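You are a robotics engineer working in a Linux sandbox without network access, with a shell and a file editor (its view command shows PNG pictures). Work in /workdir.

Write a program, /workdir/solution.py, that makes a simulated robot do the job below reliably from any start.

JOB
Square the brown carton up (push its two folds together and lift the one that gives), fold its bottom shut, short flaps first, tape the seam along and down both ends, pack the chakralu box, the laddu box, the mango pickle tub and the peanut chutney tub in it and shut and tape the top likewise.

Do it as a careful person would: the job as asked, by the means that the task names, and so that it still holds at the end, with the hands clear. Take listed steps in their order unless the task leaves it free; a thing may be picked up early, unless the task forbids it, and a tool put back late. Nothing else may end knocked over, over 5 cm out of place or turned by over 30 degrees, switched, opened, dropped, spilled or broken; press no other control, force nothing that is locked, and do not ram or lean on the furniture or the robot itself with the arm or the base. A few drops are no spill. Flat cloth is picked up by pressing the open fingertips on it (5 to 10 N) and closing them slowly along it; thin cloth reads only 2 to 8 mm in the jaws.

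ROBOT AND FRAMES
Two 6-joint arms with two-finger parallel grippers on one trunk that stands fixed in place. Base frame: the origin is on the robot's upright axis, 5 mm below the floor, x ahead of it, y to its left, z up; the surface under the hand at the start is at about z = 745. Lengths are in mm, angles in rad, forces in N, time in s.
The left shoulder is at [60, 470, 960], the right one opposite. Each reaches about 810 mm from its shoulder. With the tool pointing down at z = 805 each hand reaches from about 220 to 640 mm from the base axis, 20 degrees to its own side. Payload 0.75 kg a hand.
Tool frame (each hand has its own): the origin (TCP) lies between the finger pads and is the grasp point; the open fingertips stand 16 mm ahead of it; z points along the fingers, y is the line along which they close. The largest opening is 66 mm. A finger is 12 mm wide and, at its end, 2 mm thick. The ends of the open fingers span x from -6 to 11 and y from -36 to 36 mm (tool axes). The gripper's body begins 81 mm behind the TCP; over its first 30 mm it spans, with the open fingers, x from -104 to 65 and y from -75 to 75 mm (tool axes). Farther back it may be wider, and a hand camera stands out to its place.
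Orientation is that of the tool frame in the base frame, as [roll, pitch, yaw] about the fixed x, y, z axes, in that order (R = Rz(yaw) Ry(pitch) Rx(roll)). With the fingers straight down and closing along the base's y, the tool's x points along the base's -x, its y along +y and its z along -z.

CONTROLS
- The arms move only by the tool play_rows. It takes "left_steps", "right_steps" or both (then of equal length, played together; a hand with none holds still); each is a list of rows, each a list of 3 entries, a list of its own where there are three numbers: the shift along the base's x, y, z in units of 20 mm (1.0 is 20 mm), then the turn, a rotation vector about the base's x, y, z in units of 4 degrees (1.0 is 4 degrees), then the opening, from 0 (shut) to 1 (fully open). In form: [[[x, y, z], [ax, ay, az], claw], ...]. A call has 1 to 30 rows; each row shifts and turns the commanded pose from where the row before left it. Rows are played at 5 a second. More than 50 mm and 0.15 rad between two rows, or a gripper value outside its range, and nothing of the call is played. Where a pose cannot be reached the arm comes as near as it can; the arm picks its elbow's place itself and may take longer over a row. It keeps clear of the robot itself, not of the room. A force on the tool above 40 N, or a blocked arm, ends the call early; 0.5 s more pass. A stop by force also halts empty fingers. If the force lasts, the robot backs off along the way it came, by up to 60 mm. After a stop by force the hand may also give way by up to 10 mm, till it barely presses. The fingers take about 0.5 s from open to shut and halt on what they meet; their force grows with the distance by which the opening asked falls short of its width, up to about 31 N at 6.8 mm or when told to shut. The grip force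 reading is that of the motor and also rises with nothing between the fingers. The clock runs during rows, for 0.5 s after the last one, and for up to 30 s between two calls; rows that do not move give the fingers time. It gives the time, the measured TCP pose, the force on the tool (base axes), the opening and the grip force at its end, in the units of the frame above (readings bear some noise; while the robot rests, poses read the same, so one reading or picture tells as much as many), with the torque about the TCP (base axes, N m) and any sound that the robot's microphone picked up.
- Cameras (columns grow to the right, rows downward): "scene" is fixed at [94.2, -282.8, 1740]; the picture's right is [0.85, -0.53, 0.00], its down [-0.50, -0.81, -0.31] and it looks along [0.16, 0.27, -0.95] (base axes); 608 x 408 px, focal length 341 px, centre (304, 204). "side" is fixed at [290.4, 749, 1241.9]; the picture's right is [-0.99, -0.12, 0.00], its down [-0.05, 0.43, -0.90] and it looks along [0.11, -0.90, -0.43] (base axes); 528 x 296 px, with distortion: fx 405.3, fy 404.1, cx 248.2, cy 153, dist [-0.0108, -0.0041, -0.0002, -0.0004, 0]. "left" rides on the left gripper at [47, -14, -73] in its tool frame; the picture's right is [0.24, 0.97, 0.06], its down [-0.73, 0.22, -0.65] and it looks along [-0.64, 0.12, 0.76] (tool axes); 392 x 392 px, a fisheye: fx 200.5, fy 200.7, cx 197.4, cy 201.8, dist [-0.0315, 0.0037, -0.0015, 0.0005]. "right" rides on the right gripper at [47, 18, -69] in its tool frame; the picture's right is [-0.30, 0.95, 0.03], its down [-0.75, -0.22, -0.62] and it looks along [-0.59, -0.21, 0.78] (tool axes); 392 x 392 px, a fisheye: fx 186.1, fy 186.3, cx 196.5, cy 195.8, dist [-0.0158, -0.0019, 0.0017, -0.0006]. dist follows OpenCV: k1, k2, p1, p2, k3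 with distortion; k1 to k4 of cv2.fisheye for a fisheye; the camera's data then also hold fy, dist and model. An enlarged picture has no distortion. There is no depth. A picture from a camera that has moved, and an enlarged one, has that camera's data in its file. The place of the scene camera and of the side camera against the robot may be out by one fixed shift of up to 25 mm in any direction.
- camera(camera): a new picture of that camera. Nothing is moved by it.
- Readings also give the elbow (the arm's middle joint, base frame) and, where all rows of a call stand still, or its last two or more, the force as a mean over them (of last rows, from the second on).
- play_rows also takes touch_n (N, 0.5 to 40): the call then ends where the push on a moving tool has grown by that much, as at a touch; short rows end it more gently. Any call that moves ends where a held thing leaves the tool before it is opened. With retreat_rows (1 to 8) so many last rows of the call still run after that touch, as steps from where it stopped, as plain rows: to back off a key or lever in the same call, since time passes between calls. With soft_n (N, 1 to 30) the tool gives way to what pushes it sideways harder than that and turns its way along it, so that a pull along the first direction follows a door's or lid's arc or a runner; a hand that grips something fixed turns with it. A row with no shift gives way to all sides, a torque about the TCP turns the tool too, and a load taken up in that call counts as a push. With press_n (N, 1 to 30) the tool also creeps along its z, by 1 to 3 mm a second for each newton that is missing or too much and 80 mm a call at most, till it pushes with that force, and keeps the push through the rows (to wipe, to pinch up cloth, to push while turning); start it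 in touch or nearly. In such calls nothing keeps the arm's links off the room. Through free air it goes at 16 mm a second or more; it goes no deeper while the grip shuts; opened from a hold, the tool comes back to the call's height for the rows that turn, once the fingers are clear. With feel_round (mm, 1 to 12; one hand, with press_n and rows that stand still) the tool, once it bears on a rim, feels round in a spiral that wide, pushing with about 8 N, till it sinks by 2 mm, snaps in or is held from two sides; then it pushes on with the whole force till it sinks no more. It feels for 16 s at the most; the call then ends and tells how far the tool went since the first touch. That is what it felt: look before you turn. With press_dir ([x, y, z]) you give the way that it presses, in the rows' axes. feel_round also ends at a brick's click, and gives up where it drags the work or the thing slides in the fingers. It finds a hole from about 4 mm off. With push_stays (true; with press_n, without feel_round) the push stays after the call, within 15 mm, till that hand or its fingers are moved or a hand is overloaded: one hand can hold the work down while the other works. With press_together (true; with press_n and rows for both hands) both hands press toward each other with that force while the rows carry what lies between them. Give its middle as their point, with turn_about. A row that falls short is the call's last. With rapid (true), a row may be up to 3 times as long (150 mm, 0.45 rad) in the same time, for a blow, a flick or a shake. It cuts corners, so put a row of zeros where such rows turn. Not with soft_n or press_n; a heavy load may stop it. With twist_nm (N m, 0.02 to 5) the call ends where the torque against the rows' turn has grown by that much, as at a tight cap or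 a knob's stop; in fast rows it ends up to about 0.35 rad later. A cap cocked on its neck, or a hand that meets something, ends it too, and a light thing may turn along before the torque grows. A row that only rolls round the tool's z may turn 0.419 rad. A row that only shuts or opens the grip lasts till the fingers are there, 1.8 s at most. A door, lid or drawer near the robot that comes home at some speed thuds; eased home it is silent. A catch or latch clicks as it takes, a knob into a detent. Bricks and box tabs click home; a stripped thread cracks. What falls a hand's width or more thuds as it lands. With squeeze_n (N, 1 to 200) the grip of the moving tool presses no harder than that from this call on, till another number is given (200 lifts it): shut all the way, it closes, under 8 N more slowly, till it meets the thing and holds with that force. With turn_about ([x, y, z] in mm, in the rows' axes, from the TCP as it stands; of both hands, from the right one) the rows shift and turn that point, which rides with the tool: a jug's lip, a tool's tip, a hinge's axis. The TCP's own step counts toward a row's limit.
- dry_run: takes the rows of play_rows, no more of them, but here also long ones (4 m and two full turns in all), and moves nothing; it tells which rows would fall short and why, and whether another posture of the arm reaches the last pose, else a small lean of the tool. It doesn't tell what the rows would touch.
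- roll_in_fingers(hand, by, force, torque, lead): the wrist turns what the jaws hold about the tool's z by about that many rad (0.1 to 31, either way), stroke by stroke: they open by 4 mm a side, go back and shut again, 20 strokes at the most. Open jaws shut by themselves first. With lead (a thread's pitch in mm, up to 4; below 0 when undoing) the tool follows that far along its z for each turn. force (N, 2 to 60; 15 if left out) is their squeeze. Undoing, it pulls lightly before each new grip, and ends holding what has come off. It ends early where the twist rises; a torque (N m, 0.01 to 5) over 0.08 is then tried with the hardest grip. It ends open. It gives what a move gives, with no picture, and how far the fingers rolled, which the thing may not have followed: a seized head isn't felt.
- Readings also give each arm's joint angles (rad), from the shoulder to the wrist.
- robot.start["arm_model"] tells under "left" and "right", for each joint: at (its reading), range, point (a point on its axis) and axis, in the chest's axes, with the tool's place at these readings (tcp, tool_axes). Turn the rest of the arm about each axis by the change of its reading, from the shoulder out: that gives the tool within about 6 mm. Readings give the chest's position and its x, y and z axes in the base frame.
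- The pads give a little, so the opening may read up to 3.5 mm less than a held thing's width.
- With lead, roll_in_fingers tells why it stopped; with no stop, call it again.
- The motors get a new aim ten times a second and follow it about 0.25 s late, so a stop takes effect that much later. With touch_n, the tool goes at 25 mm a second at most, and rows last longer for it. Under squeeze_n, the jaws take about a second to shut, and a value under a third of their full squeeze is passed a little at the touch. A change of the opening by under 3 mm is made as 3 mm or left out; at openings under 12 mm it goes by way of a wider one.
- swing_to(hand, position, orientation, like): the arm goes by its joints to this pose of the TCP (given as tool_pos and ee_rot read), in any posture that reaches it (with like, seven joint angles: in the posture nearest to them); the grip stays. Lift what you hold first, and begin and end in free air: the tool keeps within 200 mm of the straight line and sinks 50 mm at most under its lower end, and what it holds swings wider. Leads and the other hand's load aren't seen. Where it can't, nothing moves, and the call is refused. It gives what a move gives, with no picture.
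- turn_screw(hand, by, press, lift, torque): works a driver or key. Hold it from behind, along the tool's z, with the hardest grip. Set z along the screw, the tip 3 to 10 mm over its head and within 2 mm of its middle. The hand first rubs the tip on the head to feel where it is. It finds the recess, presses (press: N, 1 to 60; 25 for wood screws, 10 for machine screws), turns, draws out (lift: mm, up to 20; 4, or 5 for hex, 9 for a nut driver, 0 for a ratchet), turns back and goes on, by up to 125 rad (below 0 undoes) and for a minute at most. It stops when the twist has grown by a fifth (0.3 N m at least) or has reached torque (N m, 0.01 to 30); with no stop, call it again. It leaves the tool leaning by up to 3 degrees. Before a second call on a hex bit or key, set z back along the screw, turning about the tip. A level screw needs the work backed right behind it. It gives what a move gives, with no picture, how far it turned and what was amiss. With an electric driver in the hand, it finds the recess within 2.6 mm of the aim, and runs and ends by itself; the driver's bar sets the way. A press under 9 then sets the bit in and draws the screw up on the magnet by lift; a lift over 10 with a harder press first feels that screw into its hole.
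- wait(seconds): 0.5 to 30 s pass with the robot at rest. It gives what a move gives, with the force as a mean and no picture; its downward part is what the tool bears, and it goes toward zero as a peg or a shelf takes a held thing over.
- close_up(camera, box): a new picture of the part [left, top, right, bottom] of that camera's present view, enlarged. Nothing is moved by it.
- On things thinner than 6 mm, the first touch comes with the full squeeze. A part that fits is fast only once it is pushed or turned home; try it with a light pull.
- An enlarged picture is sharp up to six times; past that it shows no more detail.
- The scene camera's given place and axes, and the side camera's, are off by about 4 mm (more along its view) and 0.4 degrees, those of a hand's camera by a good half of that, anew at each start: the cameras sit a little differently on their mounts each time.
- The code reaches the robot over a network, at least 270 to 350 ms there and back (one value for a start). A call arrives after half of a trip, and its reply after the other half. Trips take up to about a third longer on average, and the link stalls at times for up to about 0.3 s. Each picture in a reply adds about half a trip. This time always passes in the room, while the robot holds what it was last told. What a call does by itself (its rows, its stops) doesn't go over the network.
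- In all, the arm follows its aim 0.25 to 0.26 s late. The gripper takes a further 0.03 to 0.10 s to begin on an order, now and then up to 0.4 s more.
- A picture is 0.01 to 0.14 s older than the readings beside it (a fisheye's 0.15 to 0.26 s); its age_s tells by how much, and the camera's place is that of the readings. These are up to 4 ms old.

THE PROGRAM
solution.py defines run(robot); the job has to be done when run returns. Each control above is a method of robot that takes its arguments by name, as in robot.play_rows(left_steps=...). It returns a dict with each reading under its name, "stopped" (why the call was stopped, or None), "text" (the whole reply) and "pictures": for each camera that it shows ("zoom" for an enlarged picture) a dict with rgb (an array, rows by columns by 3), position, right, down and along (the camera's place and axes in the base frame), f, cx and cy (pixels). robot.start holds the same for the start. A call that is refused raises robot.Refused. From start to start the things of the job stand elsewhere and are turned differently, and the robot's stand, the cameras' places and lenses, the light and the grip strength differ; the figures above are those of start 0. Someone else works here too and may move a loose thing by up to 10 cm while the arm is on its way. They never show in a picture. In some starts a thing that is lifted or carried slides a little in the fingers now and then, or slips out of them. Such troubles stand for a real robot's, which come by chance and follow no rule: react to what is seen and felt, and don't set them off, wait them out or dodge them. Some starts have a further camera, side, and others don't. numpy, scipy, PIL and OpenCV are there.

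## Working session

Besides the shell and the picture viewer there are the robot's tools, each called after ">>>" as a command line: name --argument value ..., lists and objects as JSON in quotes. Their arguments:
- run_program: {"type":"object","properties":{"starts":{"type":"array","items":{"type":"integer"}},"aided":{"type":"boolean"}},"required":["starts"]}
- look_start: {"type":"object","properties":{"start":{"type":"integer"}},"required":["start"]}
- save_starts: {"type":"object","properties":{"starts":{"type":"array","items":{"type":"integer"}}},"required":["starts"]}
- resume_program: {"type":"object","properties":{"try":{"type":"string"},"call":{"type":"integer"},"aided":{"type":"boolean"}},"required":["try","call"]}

Start 0 reads:
t: 0.0
left_tool_pos: [346.8, 71.2, 1004.9]
left_ee_rot: [3.131, -0.009, -3.141]
left_ft_force: [0.0, 1.1, -0.9]
left_moment: [-0.01, 0.02, 0.02]
left_gripper_width: 66.0
left_grasp_force: 0.2
left_joint angles: [0.946, 0.492, 0.0, 1.051, 0.002, 1.613, 0.946]
left_elbow: [173.0, 312.0, 1195.8]
right_tool_pos: [447.5, -310.3, 998.7]
right_ee_rot: [-3.138, -0.01, -3.141]
right_ft_force: [0.5, 0.8, -0.5]
right_moment: [-0.01, 0.04, 0.01]
right_gripper_width: 66.0
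right_grasp_force: 0.1
right_joint angles: [0.391, 0.222, 0.0, 1.485, 0.0, 1.445, 0.389]
right_elbow: [174.9, -423.2, 1239.0]
chest position: [-0.0, 0.1, 959.7]
chest axes: [[1.0, 0.0, 0.0], [0.0, 1.0, 0.0], [0.0, 0.0, 1.0]]
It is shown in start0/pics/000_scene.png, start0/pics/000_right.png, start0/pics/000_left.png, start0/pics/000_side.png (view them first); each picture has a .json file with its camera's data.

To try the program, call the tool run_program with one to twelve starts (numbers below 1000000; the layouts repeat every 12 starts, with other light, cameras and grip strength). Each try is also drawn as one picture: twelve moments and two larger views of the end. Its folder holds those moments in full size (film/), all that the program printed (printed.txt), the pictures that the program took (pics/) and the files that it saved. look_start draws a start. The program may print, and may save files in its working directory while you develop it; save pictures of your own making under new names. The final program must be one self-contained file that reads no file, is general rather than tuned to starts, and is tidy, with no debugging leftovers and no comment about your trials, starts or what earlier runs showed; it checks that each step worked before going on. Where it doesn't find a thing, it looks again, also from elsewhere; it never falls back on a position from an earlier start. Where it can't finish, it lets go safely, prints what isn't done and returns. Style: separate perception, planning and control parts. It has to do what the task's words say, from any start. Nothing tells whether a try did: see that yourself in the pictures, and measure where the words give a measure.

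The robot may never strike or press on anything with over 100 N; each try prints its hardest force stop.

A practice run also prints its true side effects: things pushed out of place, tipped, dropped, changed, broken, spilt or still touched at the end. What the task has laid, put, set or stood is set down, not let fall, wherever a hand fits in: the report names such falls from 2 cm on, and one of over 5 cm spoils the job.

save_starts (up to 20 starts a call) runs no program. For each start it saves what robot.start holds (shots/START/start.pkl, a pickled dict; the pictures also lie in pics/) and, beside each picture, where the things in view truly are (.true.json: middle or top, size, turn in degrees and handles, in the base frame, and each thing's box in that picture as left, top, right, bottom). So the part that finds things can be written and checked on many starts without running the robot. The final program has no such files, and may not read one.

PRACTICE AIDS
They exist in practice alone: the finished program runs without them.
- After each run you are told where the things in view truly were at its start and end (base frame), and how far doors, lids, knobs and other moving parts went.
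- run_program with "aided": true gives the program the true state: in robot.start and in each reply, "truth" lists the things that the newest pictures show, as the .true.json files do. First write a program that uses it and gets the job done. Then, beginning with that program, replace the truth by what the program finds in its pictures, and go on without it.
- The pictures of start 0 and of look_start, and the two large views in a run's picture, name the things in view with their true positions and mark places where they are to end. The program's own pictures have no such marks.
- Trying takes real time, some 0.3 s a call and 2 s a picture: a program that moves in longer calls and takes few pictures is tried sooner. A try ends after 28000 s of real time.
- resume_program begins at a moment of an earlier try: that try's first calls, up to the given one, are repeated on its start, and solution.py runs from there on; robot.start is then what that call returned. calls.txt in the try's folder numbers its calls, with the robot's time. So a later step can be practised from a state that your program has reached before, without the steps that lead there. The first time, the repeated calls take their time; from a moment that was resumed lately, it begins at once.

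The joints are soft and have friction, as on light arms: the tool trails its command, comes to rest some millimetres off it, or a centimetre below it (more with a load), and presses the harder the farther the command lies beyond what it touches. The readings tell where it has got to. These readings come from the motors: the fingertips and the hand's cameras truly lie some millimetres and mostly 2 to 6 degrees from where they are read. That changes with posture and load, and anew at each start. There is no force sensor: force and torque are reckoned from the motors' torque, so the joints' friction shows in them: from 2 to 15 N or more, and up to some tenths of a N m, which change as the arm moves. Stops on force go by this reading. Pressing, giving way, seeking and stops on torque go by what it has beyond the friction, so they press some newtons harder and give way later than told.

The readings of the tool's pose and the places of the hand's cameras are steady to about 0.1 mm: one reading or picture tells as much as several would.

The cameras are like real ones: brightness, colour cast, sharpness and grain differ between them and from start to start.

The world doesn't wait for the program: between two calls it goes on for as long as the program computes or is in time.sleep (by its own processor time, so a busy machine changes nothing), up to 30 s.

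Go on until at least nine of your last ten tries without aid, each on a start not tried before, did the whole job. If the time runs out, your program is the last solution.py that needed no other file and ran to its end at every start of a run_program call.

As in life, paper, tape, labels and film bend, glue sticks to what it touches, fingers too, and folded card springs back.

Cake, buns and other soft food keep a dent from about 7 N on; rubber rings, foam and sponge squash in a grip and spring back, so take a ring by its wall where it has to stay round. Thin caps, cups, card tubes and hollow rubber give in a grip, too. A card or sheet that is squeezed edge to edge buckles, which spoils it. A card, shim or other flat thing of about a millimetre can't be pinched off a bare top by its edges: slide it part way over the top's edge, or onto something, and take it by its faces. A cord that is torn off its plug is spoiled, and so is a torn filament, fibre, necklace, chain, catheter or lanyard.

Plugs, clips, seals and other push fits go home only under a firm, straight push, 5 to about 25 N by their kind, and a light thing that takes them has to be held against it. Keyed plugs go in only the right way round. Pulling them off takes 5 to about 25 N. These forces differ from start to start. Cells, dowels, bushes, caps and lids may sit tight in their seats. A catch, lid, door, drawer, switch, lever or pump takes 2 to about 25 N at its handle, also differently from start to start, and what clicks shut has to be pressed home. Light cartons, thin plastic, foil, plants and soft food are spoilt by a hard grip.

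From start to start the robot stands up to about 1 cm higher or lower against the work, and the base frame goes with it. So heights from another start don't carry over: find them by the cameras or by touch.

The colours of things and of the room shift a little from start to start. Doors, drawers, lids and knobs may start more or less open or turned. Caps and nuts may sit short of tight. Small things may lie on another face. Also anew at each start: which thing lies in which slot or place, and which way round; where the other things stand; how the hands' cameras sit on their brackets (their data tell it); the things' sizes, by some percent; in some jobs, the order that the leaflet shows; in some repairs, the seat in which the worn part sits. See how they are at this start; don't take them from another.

```bash
cd /workdir; ls -laR . | head -60; cat start0/pics/*.json; nproc; free -g; python3 -V
```

```text
.:
total 16
drwxr-xr-x  4 agent agent 4096 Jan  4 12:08 .
drwxr-xr-x 22 root  root  4096 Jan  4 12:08 ..
drwxr-xr-x  2 agent agent 4096 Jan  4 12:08 pics
drwxr-xr-x  3 agent agent 4096 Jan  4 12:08 start0

./pics:
total 8
drwxr-xr-x 2 agent agent 4096 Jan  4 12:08 .
drwxr-xr-x 4 agent agent 4096 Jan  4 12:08 ..

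./start0:
total 12
drwxr-xr-x 3 agent agent 4096 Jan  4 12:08 .
drwxr-xr-x 4 agent agent 4096 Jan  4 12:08 ..
drwxr-xr-x 2 agent agent 4096 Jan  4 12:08 pics

./start0/pics:
total 992
drwxr-xr-x 2 agent agent   4096 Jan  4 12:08 .
drwxr-xr-x 3 agent agent   4096 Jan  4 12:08 ..
-rw-r--r-- 1 agent agent    273 Jan  1  1970 000_left.json
-rw-r--r-- 1 agent agent 203194 Jan  1  1970 000_left.png
-rw-r--r-- 1 agent agent    276 Jan  1  1970 000_right.json
-rw-r--r-- 1 agent agent 221791 Jan  1  1970 000_right.png
-rw-r--r-- 1 agent agent    196 Jan  1  1970 000_scene.json
-rw-r--r-- 1 agent agent 359892 Jan  1  1970 000_scene.png
-rw-r--r-- 1 agent agent    278 Jan  1  1970 000_side.json
-rw-r--r-- 1 agent agent 199960 Jan  1  1970 000_side.png
{"position": [301.2, 55.4, 1078.6], "right": [-0.2424, 0.9692, -0.0431], "down": [0.7359, 0.2127, 0.6428], "along": [0.6321, 0.1241, -0.7649], "f": 200.5, "cx": 197.4, "cy": 201.8, "fy": 200.7, "dist": [-0.0315, 0.0037, -0.0015, 0.0005], "model": "fisheye", "age_s": 0.213}{"position": [401.6, -293.6, 1068.6], "right": [0.3008, 0.9531, -0.0347], "down": [0.758, -0.2169, 0.6151], "along": [0.5786, -0.2113, -0.7877], "f": 186.1, "cx": 196.5, "cy": 195.8, "fy": 186.3, "dist": [-0.0158, -0.0019, 0.0017, -0.0006], "model": "fisheye", "age_s": 0.223}{"position": [94.2, -282.8, 1740.0], "right": [0.8501, -0.5267, 0.0], "down": [-0.5002, -0.8073, -0.3131], "along": [0.1649, 0.2662, -0.9497], "f": 340.9, "cx": 304.0, "cy": 204.0, "age_s": 0.025}{"position": [290.4, 749.0, 1241.9], "right": [-0.9931, -0.1172, 0.0], "down": [-0.0505, 0.4282, -0.9023], "along": [0.1057, -0.8961, -0.4312], "f": 405.3, "cx": 248.2, "cy": 153.0, "fy": 404.1, "dist": [-0.0108, -0.0041, -0.0002, -0.0004, 0], "model": "radial", "age_s": 0.043}2
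               total        used        free      shared  buff/cache   available
Mem:               3           0           3           0           0           3
Swap:              0           0           0
Python 3.13.15
```

View /workdir/start0/pics/000_scene.png

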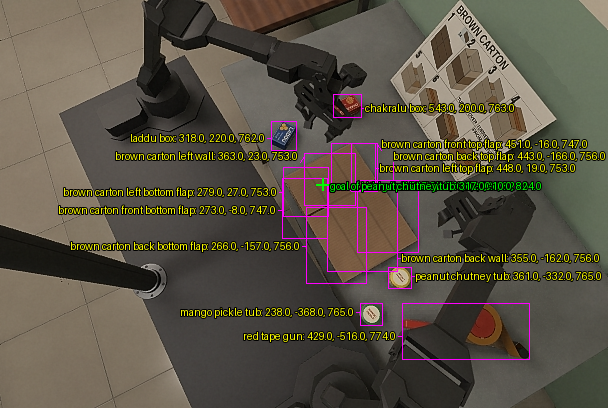

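View /workdir/start0/pics/000_side.png

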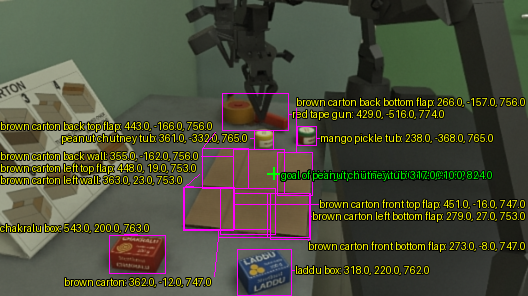

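View /workdir/start0/pics/000_left.png

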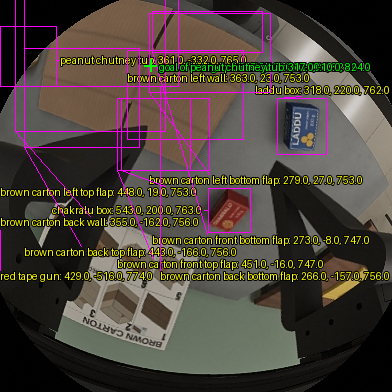

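View /workdir/start0/pics/000_right.png

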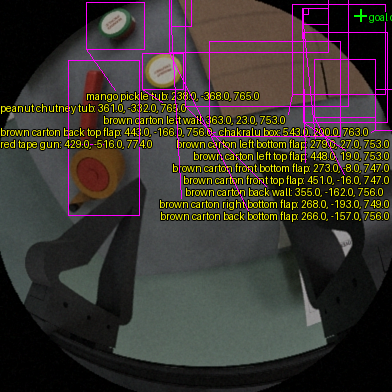

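>>> save_starts --starts '[0,1,2,3,4,5,6,7,8,9,10,11]'

```text
shots/0: start.pkl, pics/000_scene.true.json, pics/000_right.true.json, pics/000_left.true.json, pics/000_side.true.json
shots/1: start.pkl, pics/000_scene.true.json, pics/000_right.true.json, pics/000_left.true.json, pics/000_side.true.json
shots/2: start.pkl, pics/000_scene.true.json, pics/000_right.true.json, pics/000_left.true.json, pics/000_side.true.json
shots/3: start.pkl, pics/000_scene.true.json, pics/000_right.true.json, pics/000_left.true.json, pics/000_side.true.json
shots/4: start.pkl, pics/000_scene.true.json, pics/000_right.true.json, pics/000_left.true.json, pics/000_side.true.json
shots/5: start.pkl, pics/000_scene.true.json, pics/000_right.true.json, pics/000_left.true.json, pics/000_side.true.json
shots/6: start.pkl, pics/000_scene.true.json, pics/000_right.true.json, pics/000_left.true.json, pics/000_side.true.json
shots/7: start.pkl, pics/000_scene.true.json, pics/000_right.true.json, pics/000_left.true.json, pics/000_side.true.json
shots/8: start.pkl, pics/000_scene.true.json, pics/000_right.true.json, pics/000_left.true.json, pics/000_side.true.json
shots/9: start.pkl, pics/000_scene.true.json, pics/000_right.true.json, pics/000_left.true.json, pics/000_side.true.json
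shots/10: start.pkl, pics/000_scene.true.json, pics/000_right.true.json, pics/000_left.true.json, pics/000_side.true.json
shots/11: start.pkl, pics/000_scene.true.json, pics/000_right.true.json, pics/000_left.true.json, pics/000_side.true.json
```

```bash
cd /workdir; ls shots/0 shots/0/pics; python3 -c "
import json,pickle
d=json.load(open('shots/0/pics/000_scene.true.json'))
print(type(d))
if isinstance(d,dict):
    for k,v in d.items():
        if isinstance(v,list):
            for x in v: print(k,x)
        else: print(k,v)
else:
    for x in d: print(x)
s=pickle.load(open('shots/0/start.pkl','rb'))
for k,v in s.items():
    if k!='pictures': print(k,':',v)
for k,v in s['pictures'].items(): print(k,{a:(b if a!='rgb' else b.shape) for a,b in v.items()})
"; pip list 2>/dev/null
```

```text
shots/0:
pics
start.pkl

shots/0/pics:
000_left.json
000_left.png
000_left.true.json
000_right.json
000_right.png
000_right.true.json
000_scene.json
000_scene.png
000_scene.true.json
000_side.json
000_side.png
000_side.true.json
<class 'dict'>
time_s 0.0
things {'name': 'brown carton', 'centre': [362.0, -12.0, 747.0], 'size': [220.0, 101.0, 4.0], 'yaw': -93.0, 'tilt': 0, 'foot_top_z': [745.0, 749.0]}
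things {'name': 'chakralu box', 'centre': [543.0, 200.0, 763.0], 'size': [81.0, 52.0, 36.0], 'yaw': 178.0, 'tilt': 0, 'foot_top_z': [745.0, 781.0], 'box': [333, 94, 361, 117]}
things {'name': 'brown carton inside', 'top': [317.0, -10.0, 824.0], 'size': [208.0, 138.0], 'yaw': -93.0}
things {'name': 'laddu box', 'centre': [318.0, 220.0, 762.0], 'size': [76.0, 50.0, 34.0], 'yaw': -150.0, 'tilt': 0, 'foot_top_z': [745.0, 779.0], 'box': [271, 121, 296, 150]}
things {'name': 'mango pickle tub', 'centre': [238.0, -368.0, 765.0], 'size': [56.0, 56.0, 40.0], 'yaw': -81.0, 'tilt': 0, 'foot_top_z': [745.0, 785.0], 'box': [360, 303, 382, 325]}
things {'name': 'peanut chutney tub', 'centre': [361.0, -332.0, 765.0], 'size': [56.0, 56.0, 40.0], 'yaw': -88.0, 'tilt': 0, 'foot_top_z': [745.0, 785.0], 'box': [388, 267, 411, 288]}
things {'name': 'brown carton left wall', 'centre': [363.0, 23.0, 753.0], 'moves': 'turns', 'axis': [-1.0, 0.05, 0.0], 'pivot': [360.0, -52.0, 754.0], 'now': 2.0, 'shut_open': [90.0, 0.0], 'box': [304, 153, 355, 205]}
things {'name': 'brown carton left bottom flap', 'centre': [279.0, 27.0, 753.0], 'handles': [[248.0, 5.0, 754.0]], 'moves': 'turns', 'axis': [-0.05, -1.0, 0.03], 'pivot': [317.0, 25.0, 753.0], 'now': 0.0, 'shut_open': [90.0, 0.0], 'box': [283, 167, 328, 216]}
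things {'name': 'brown carton left top flap', 'centre': [448.0, 19.0, 753.0], 'handles': [[478.0, 18.0, 753.0]], 'moves': 'turns', 'axis': [0.05, 1.0, -0.03], 'pivot': [410.0, 21.0, 753.0], 'now': 0.0, 'shut_open': [90.0, 0.0], 'box': [331, 143, 375, 190]}
things {'name': 'brown carton front bottom flap', 'centre': [273.0, -8.0, 747.0], 'handles': [[245.0, 29.0, 747.0]], 'moves': 'turns', 'axis': [0.05, 1.0, 0.0], 'pivot': [311.0, -9.0, 747.0], 'now': 0.0, 'shut_open': [90.0, 0.0], 'box': [282, 178, 327, 238]}
things {'name': 'brown carton back top flap', 'centre': [443.0, -166.0, 756.0], 'handles': [[473.0, -167.0, 756.0]], 'moves': 'turns', 'axis': [0.05, 1.0, 0.0], 'pivot': [405.0, -164.0, 756.0], 'now': 0.0, 'shut_open': [90.0, 0.0], 'box': [357, 180, 418, 252]}
things {'name': 'brown carton front top flap', 'centre': [451.0, -16.0, 747.0], 'handles': [[480.0, -18.0, 747.0]], 'moves': 'turns', 'axis': [-0.05, -1.0, 0.0], 'pivot': [412.0, -14.0, 747.0], 'now': 0.0, 'shut_open': [90.0, 0.0], 'box': [351, 143, 377, 191]}
things {'name': 'brown carton back wall', 'centre': [355.0, -162.0, 756.0], 'moves': 'turns', 'axis': [-1.0, 0.05, 0.0], 'pivot': [349.0, -272.0, 754.0], 'now': 178.0, 'shut_open': [90.0, 0.0], 'box': [327, 190, 397, 271]}
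things {'name': 'red tape gun', 'centre': [429.0, -516.0, 774.0], 'size': [307.0, 125.0, 58.0], 'yaw': -39.0, 'tilt': 0, 'foot_top_z': [745.0, 803.0], 'handles': [[345.0, -471.0, 774.0]], 'box': [402, 303, 529, 359]}
things {'name': 'brown carton right bottom flap', 'centre': [268.0, -193.0, 749.0], 'handles': [[240.0, -167.0, 749.0]], 'moves': 'turns', 'axis': [0.05, 1.0, -0.03], 'pivot': [306.0, -194.0, 749.0], 'now': -0.0, 'shut_open': [90.0, 0.0]}
things {'name': 'brown carton back bottom flap', 'centre': [266.0, -157.0, 756.0], 'handles': [[234.0, -192.0, 756.0]], 'moves': 'turns', 'axis': [-0.05, -1.0, 0.0], 'pivot': [304.0, -159.0, 756.0], 'now': 0.0, 'shut_open': [90.0, 0.0], 'box': [306, 207, 366, 283]}
stopped : None
text : t: 0.0
left_tool_pos: [346.8, 71.2, 1004.9]
left_ee_rot: [3.131, -0.009, -3.141]
left_ft_force: [0.0, 1.1, -0.9]
left_moment: [-0.01, 0.02, 0.02]
left_gripper_width: 66.0
left_grasp_force: 0.2
left_joint angles: [0.946, 0.492, 0.0, 1.051, 0.002, 1.613, 0.946]
left_elbow: [173.0, 312.0, 1195.8]
right_tool_pos: [447.5, -310.3, 998.7]
right_ee_rot: [-3.138, -0.01, -3.141]
right_ft_force: [0.5, 0.8, -0.5]
right_moment: [-0.01, 0.04, 0.01]
right_gripper_width: 66.0
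right_grasp_force: 0.1
right_joint angles: [0.391, 0.222, 0.0, 1.485, 0.0, 1.445, 0.389]
right_elbow: [174.9, -423.2, 1239.0]
chest position: [-0.0, 0.1, 959.7]
chest axes: [[1.0, 0.0, 0.0], [0.0, 1.0, 0.0], [0.0, 0.0, 1.0]]
t : 0.0
left_tool_pos : [346.8, 71.2, 1004.9]
left_ee_rot : [3.131, -0.009, -3.141]
left_ft_force : [0.0, 1.1, -0.9]
left_moment : [-0.01, 0.02, 0.02]
left_gripper_width : 66.0
left_grasp_force : 0.2
left_joint angles : [0.946, 0.492, 0.0, 1.051, 0.002, 1.613, 0.946]
left_elbow : [173.0, 312.0, 1195.8]
right_tool_pos : [447.5, -310.3, 998.7]
right_ee_rot : [-3.138, -0.01, -3.141]
right_ft_force : [0.5, 0.8, -0.5]
right_moment : [-0.01, 0.04, 0.01]
right_gripper_width : 66.0
right_grasp_force : 0.1
right_joint angles : [0.391, 0.222, 0.0, 1.485, 0.0, 1.445, 0.389]
right_elbow : [174.9, -423.2, 1239.0]
chest position : [-0.0, 0.1, 959.7]
chest axes : [[1.0, 0.0, 0.0], [0.0, 1.0, 0.0], [0.0, 0.0, 1.0]]
arm_model : {'left': {'at': [0.94667, 0.49201, 0.0, 1.05121, 0.00175, 1.61356, 0.9451], 'range': [[-3.05433, 3.05433], [-1.81514, 1.22173], [0.0, 0.0], [0.03491, 3.10669], [-3.05433, 3.05433], [-1.8326, 2.19911], [-3.05433, 3.05433]], 'point': [[60.0, 470.0, -48.0], [60.0, 470.0, 0.0], [60.0, 470.0, 0.0], [173.5, 312.4, 236.3], [290.3, 150.2, 241.8], [348.8, 69.1, 244.6], [347.7, 70.3, 139.9]], 'axis': [[0.0, 0.0, -1.0], [0.8114, 0.5844, 0.0], [0.0, 0.0, 0.0], [0.8114, 0.5844, 0.0], [-0.5842, 0.8111, -0.0276], [0.8115, 0.5844, -0.0017], [0.0102, -0.0113, 0.9999]], 'slides': [False, False, False, False, False, False, False], 'tcp': [346.8, 71.3, 44.9], 'tool_axes': [[-1.0, 0.0007, 0.0094], [0.0008, 0.9999, 0.0113], [-0.0094, 0.0113, -0.9999]]}, 'right': {'at': [0.3906, 0.22235, 0.0, 1.4851, 0.00035, 1.44566, 0.38903], 'range': [[-3.05433, 3.05433], [-1.81514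, 1.22173], [0.0, 0.0], [0.03491, 3.10669], [-3.05433, 3.05433], [-1.8326, 2.19911], [-3.05433, 3.05433]], 'point': [[60.0, -470.0, -48.1], [60.0, -470.0, 0.0], [60.0, -470.0, 0.0], [174.9, -422.7, 279.5], [358.1, -347.2, 252.2], [449.7, -309.5, 238.6], [448.6, -309.9, 133.8]], 'axis': [[0.0, 0.0, 1.0], [-0.3808, 0.9246, 0.0], [0.0, 0.0, 0.0], [-0.3808, 0.9246, 0.0], [0.916, 0.3773, -0.1364], [-0.3808, 0.9247, 0.0003], [-0.0108, -0.0041, -0.9999]], 'slides': [False, False, False, False, False, False, False], 'tcp': [447.6, -310.3, 38.8], 'tool_axes': [[-0.9999, -0.0008, 0.01], [-0.0009, 1.0, -0.0041], [-0.01, -0.0041, -0.9999]]}}
scene {'position': array([  94.2, -282.8, 1740. ]), 'right': array([ 0.8501, -0.5267,  0.    ]), 'down': array([-0.5002, -0.8073, -0.3131]), 'along': array([ 0.1649,  0.2662, -0.9497]), 'f': 340.9, 'cx': 304.0, 'cy': 204.0, 'age_s': 0.025, 'rgb': (408, 608, 3)}
right {'position': array([ 401.6, -293.6, 1068.6]), 'right': array([ 0.3008,  0.9531, -0.0347]), 'down': array([ 0.758 , -0.2169,  0.6151]), 'along': array([ 0.5786, -0.2113, -0.7877]), 'f': 186.1, 'cx': 196.5, 'cy': 195.8, 'fy': 186.3, 'dist': array([-0.0158, -0.0019,  0.0017, -0.0006]), 'model': 'fisheye', 'age_s': 0.223, 'rgb': (392, 392, 3)}
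left {'position': array([ 301.2,   55.4, 1078.6]), 'right': array([-0.2424,  0.9692, -0.0431]), 'down': array([0.7359, 0.2127, 0.6428]), 'along': array([ 0.6321,  0.1241, -0.7649]), 'f': 200.5, 'cx': 197.4, 'cy': 201.8, 'fy': 200.7, 'dist': array([-0.0315,  0.0037, -0.0015,  0.0005]), 'model': 'fisheye', 'age_s': 0.213, 'rgb': (392, 392, 3)}
side {'position': array([ 290.4,  749. , 1241.9]), 'right': array([-0.9931, -0.1172,  0.    ]), 'down': array([-0.0505,  0.4282, -0.9023]), 'along': array([ 0.1057, -0.8961, -0.4312]), 'f': 405.3, 'cx': 248.2, 'cy': 153.0, 'fy': 404.1, 'dist': array([-0.0108, -0.0041, -0.0002, -0.0004,  0.    ]), 'model': 'radial', 'age_s': 0.043, 'rgb': (296, 528, 3)}
```

```bash
cd /workdir; mkdir -p v; python3 -c "
import pickle,numpy as np
from PIL import Image
ims=[]
for i in range(12):
    s=pickle.load(open(f'shots/{i}/start.pkl','rb'))
    print(i,{k:(v['rgb'].shape,v['position'],v['f']) for k,v in s['pictures'].items() if k in('scene','side')})
    ims.append(np.array(Image.fromarray(s['pictures']['scene']['rgb']).resize((608,408))))
Image.fromarray(np.vstack([np.hstack(ims[r*3:r*3+3]) for r in range(4)])).save('v/all.png')
"
```

```text
0 {'scene': ((408, 608, 3), array([  94.2, -282.8, 1740. ]), 340.9), 'side': ((296, 528, 3), array([ 290.4,  749. , 1241.9]), 405.3)}
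1 {'scene': ((408, 608, 3), array([ 254.2,  -30.2, 2129.1]), 560.5), 'side': ((296, 528, 3), array([ 168.3,  729.6, 1244.5]), 411.8)}
2 {'scene': ((408, 608, 3), array([  14.2,  -18.4, 1747.5]), 493.5), 'side': ((296, 528, 3), array([  82.9,  730.2, 1231.2]), 411.8)}
3 {'scene': ((408, 608, 3), array([ 182.2, -117.9, 1780.8]), 312.1), 'side': ((296, 528, 3), array([ 177.8,  790.2, 1090.6]), 395.8)}
4 {'scene': ((408, 608, 3), array([  -0. ,  163.6, 1737.4]), 504.7), 'side': ((296, 528, 3), array([ 667.1,  767.7, 1113.1]), 407.8)}
5 {'scene': ((408, 608, 3), array([ 160.4, -185. , 2064.3]), 560.5), 'side': ((296, 528, 3), array([ -78.5, -988.7, 1340.5]), 416.0)}
6 {'scene': ((408, 608, 3), array([ 110.3,  -22.1, 1749.3]), 536.0), 'side': ((296, 528, 3), array([ 122.5,  771. , 1049. ]), 403.7)}
7 {'scene': ((408, 608, 3), array([ 143.1, -133.2, 1785.9]), 490.5), 'side': ((296, 528, 3), array([ 116.9,  782.6, 1156.5]), 407.8)}
8 {'scene': ((408, 608, 3), array([ 195.7,  182.2, 1721. ]), 516.3), 'side': ((296, 528, 3), array([   53.7, -1031.3,  1300.2]), 391.9)}
9 {'scene': ((408, 608, 3), array([ 202. , -178.7, 1737.7]), 353.0), 'side': ((296, 528, 3), array([ 141.5,  742.2, 1083.7]), 399.7)}
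10 {'scene': ((408, 608, 3), array([ 223.2,  -60.3, 1765.3]), 491.1), 'side': ((296, 528, 3), array([ 175.1, -828.5, 1241.4]), 342.2)}
11 {'scene': ((408, 608, 3), array([ 219.2, -253.6, 1732.7]), 345.7), 'side': ((296, 528, 3), array([ 102.7,  802.9, 1129.4]), 403.7)}
```

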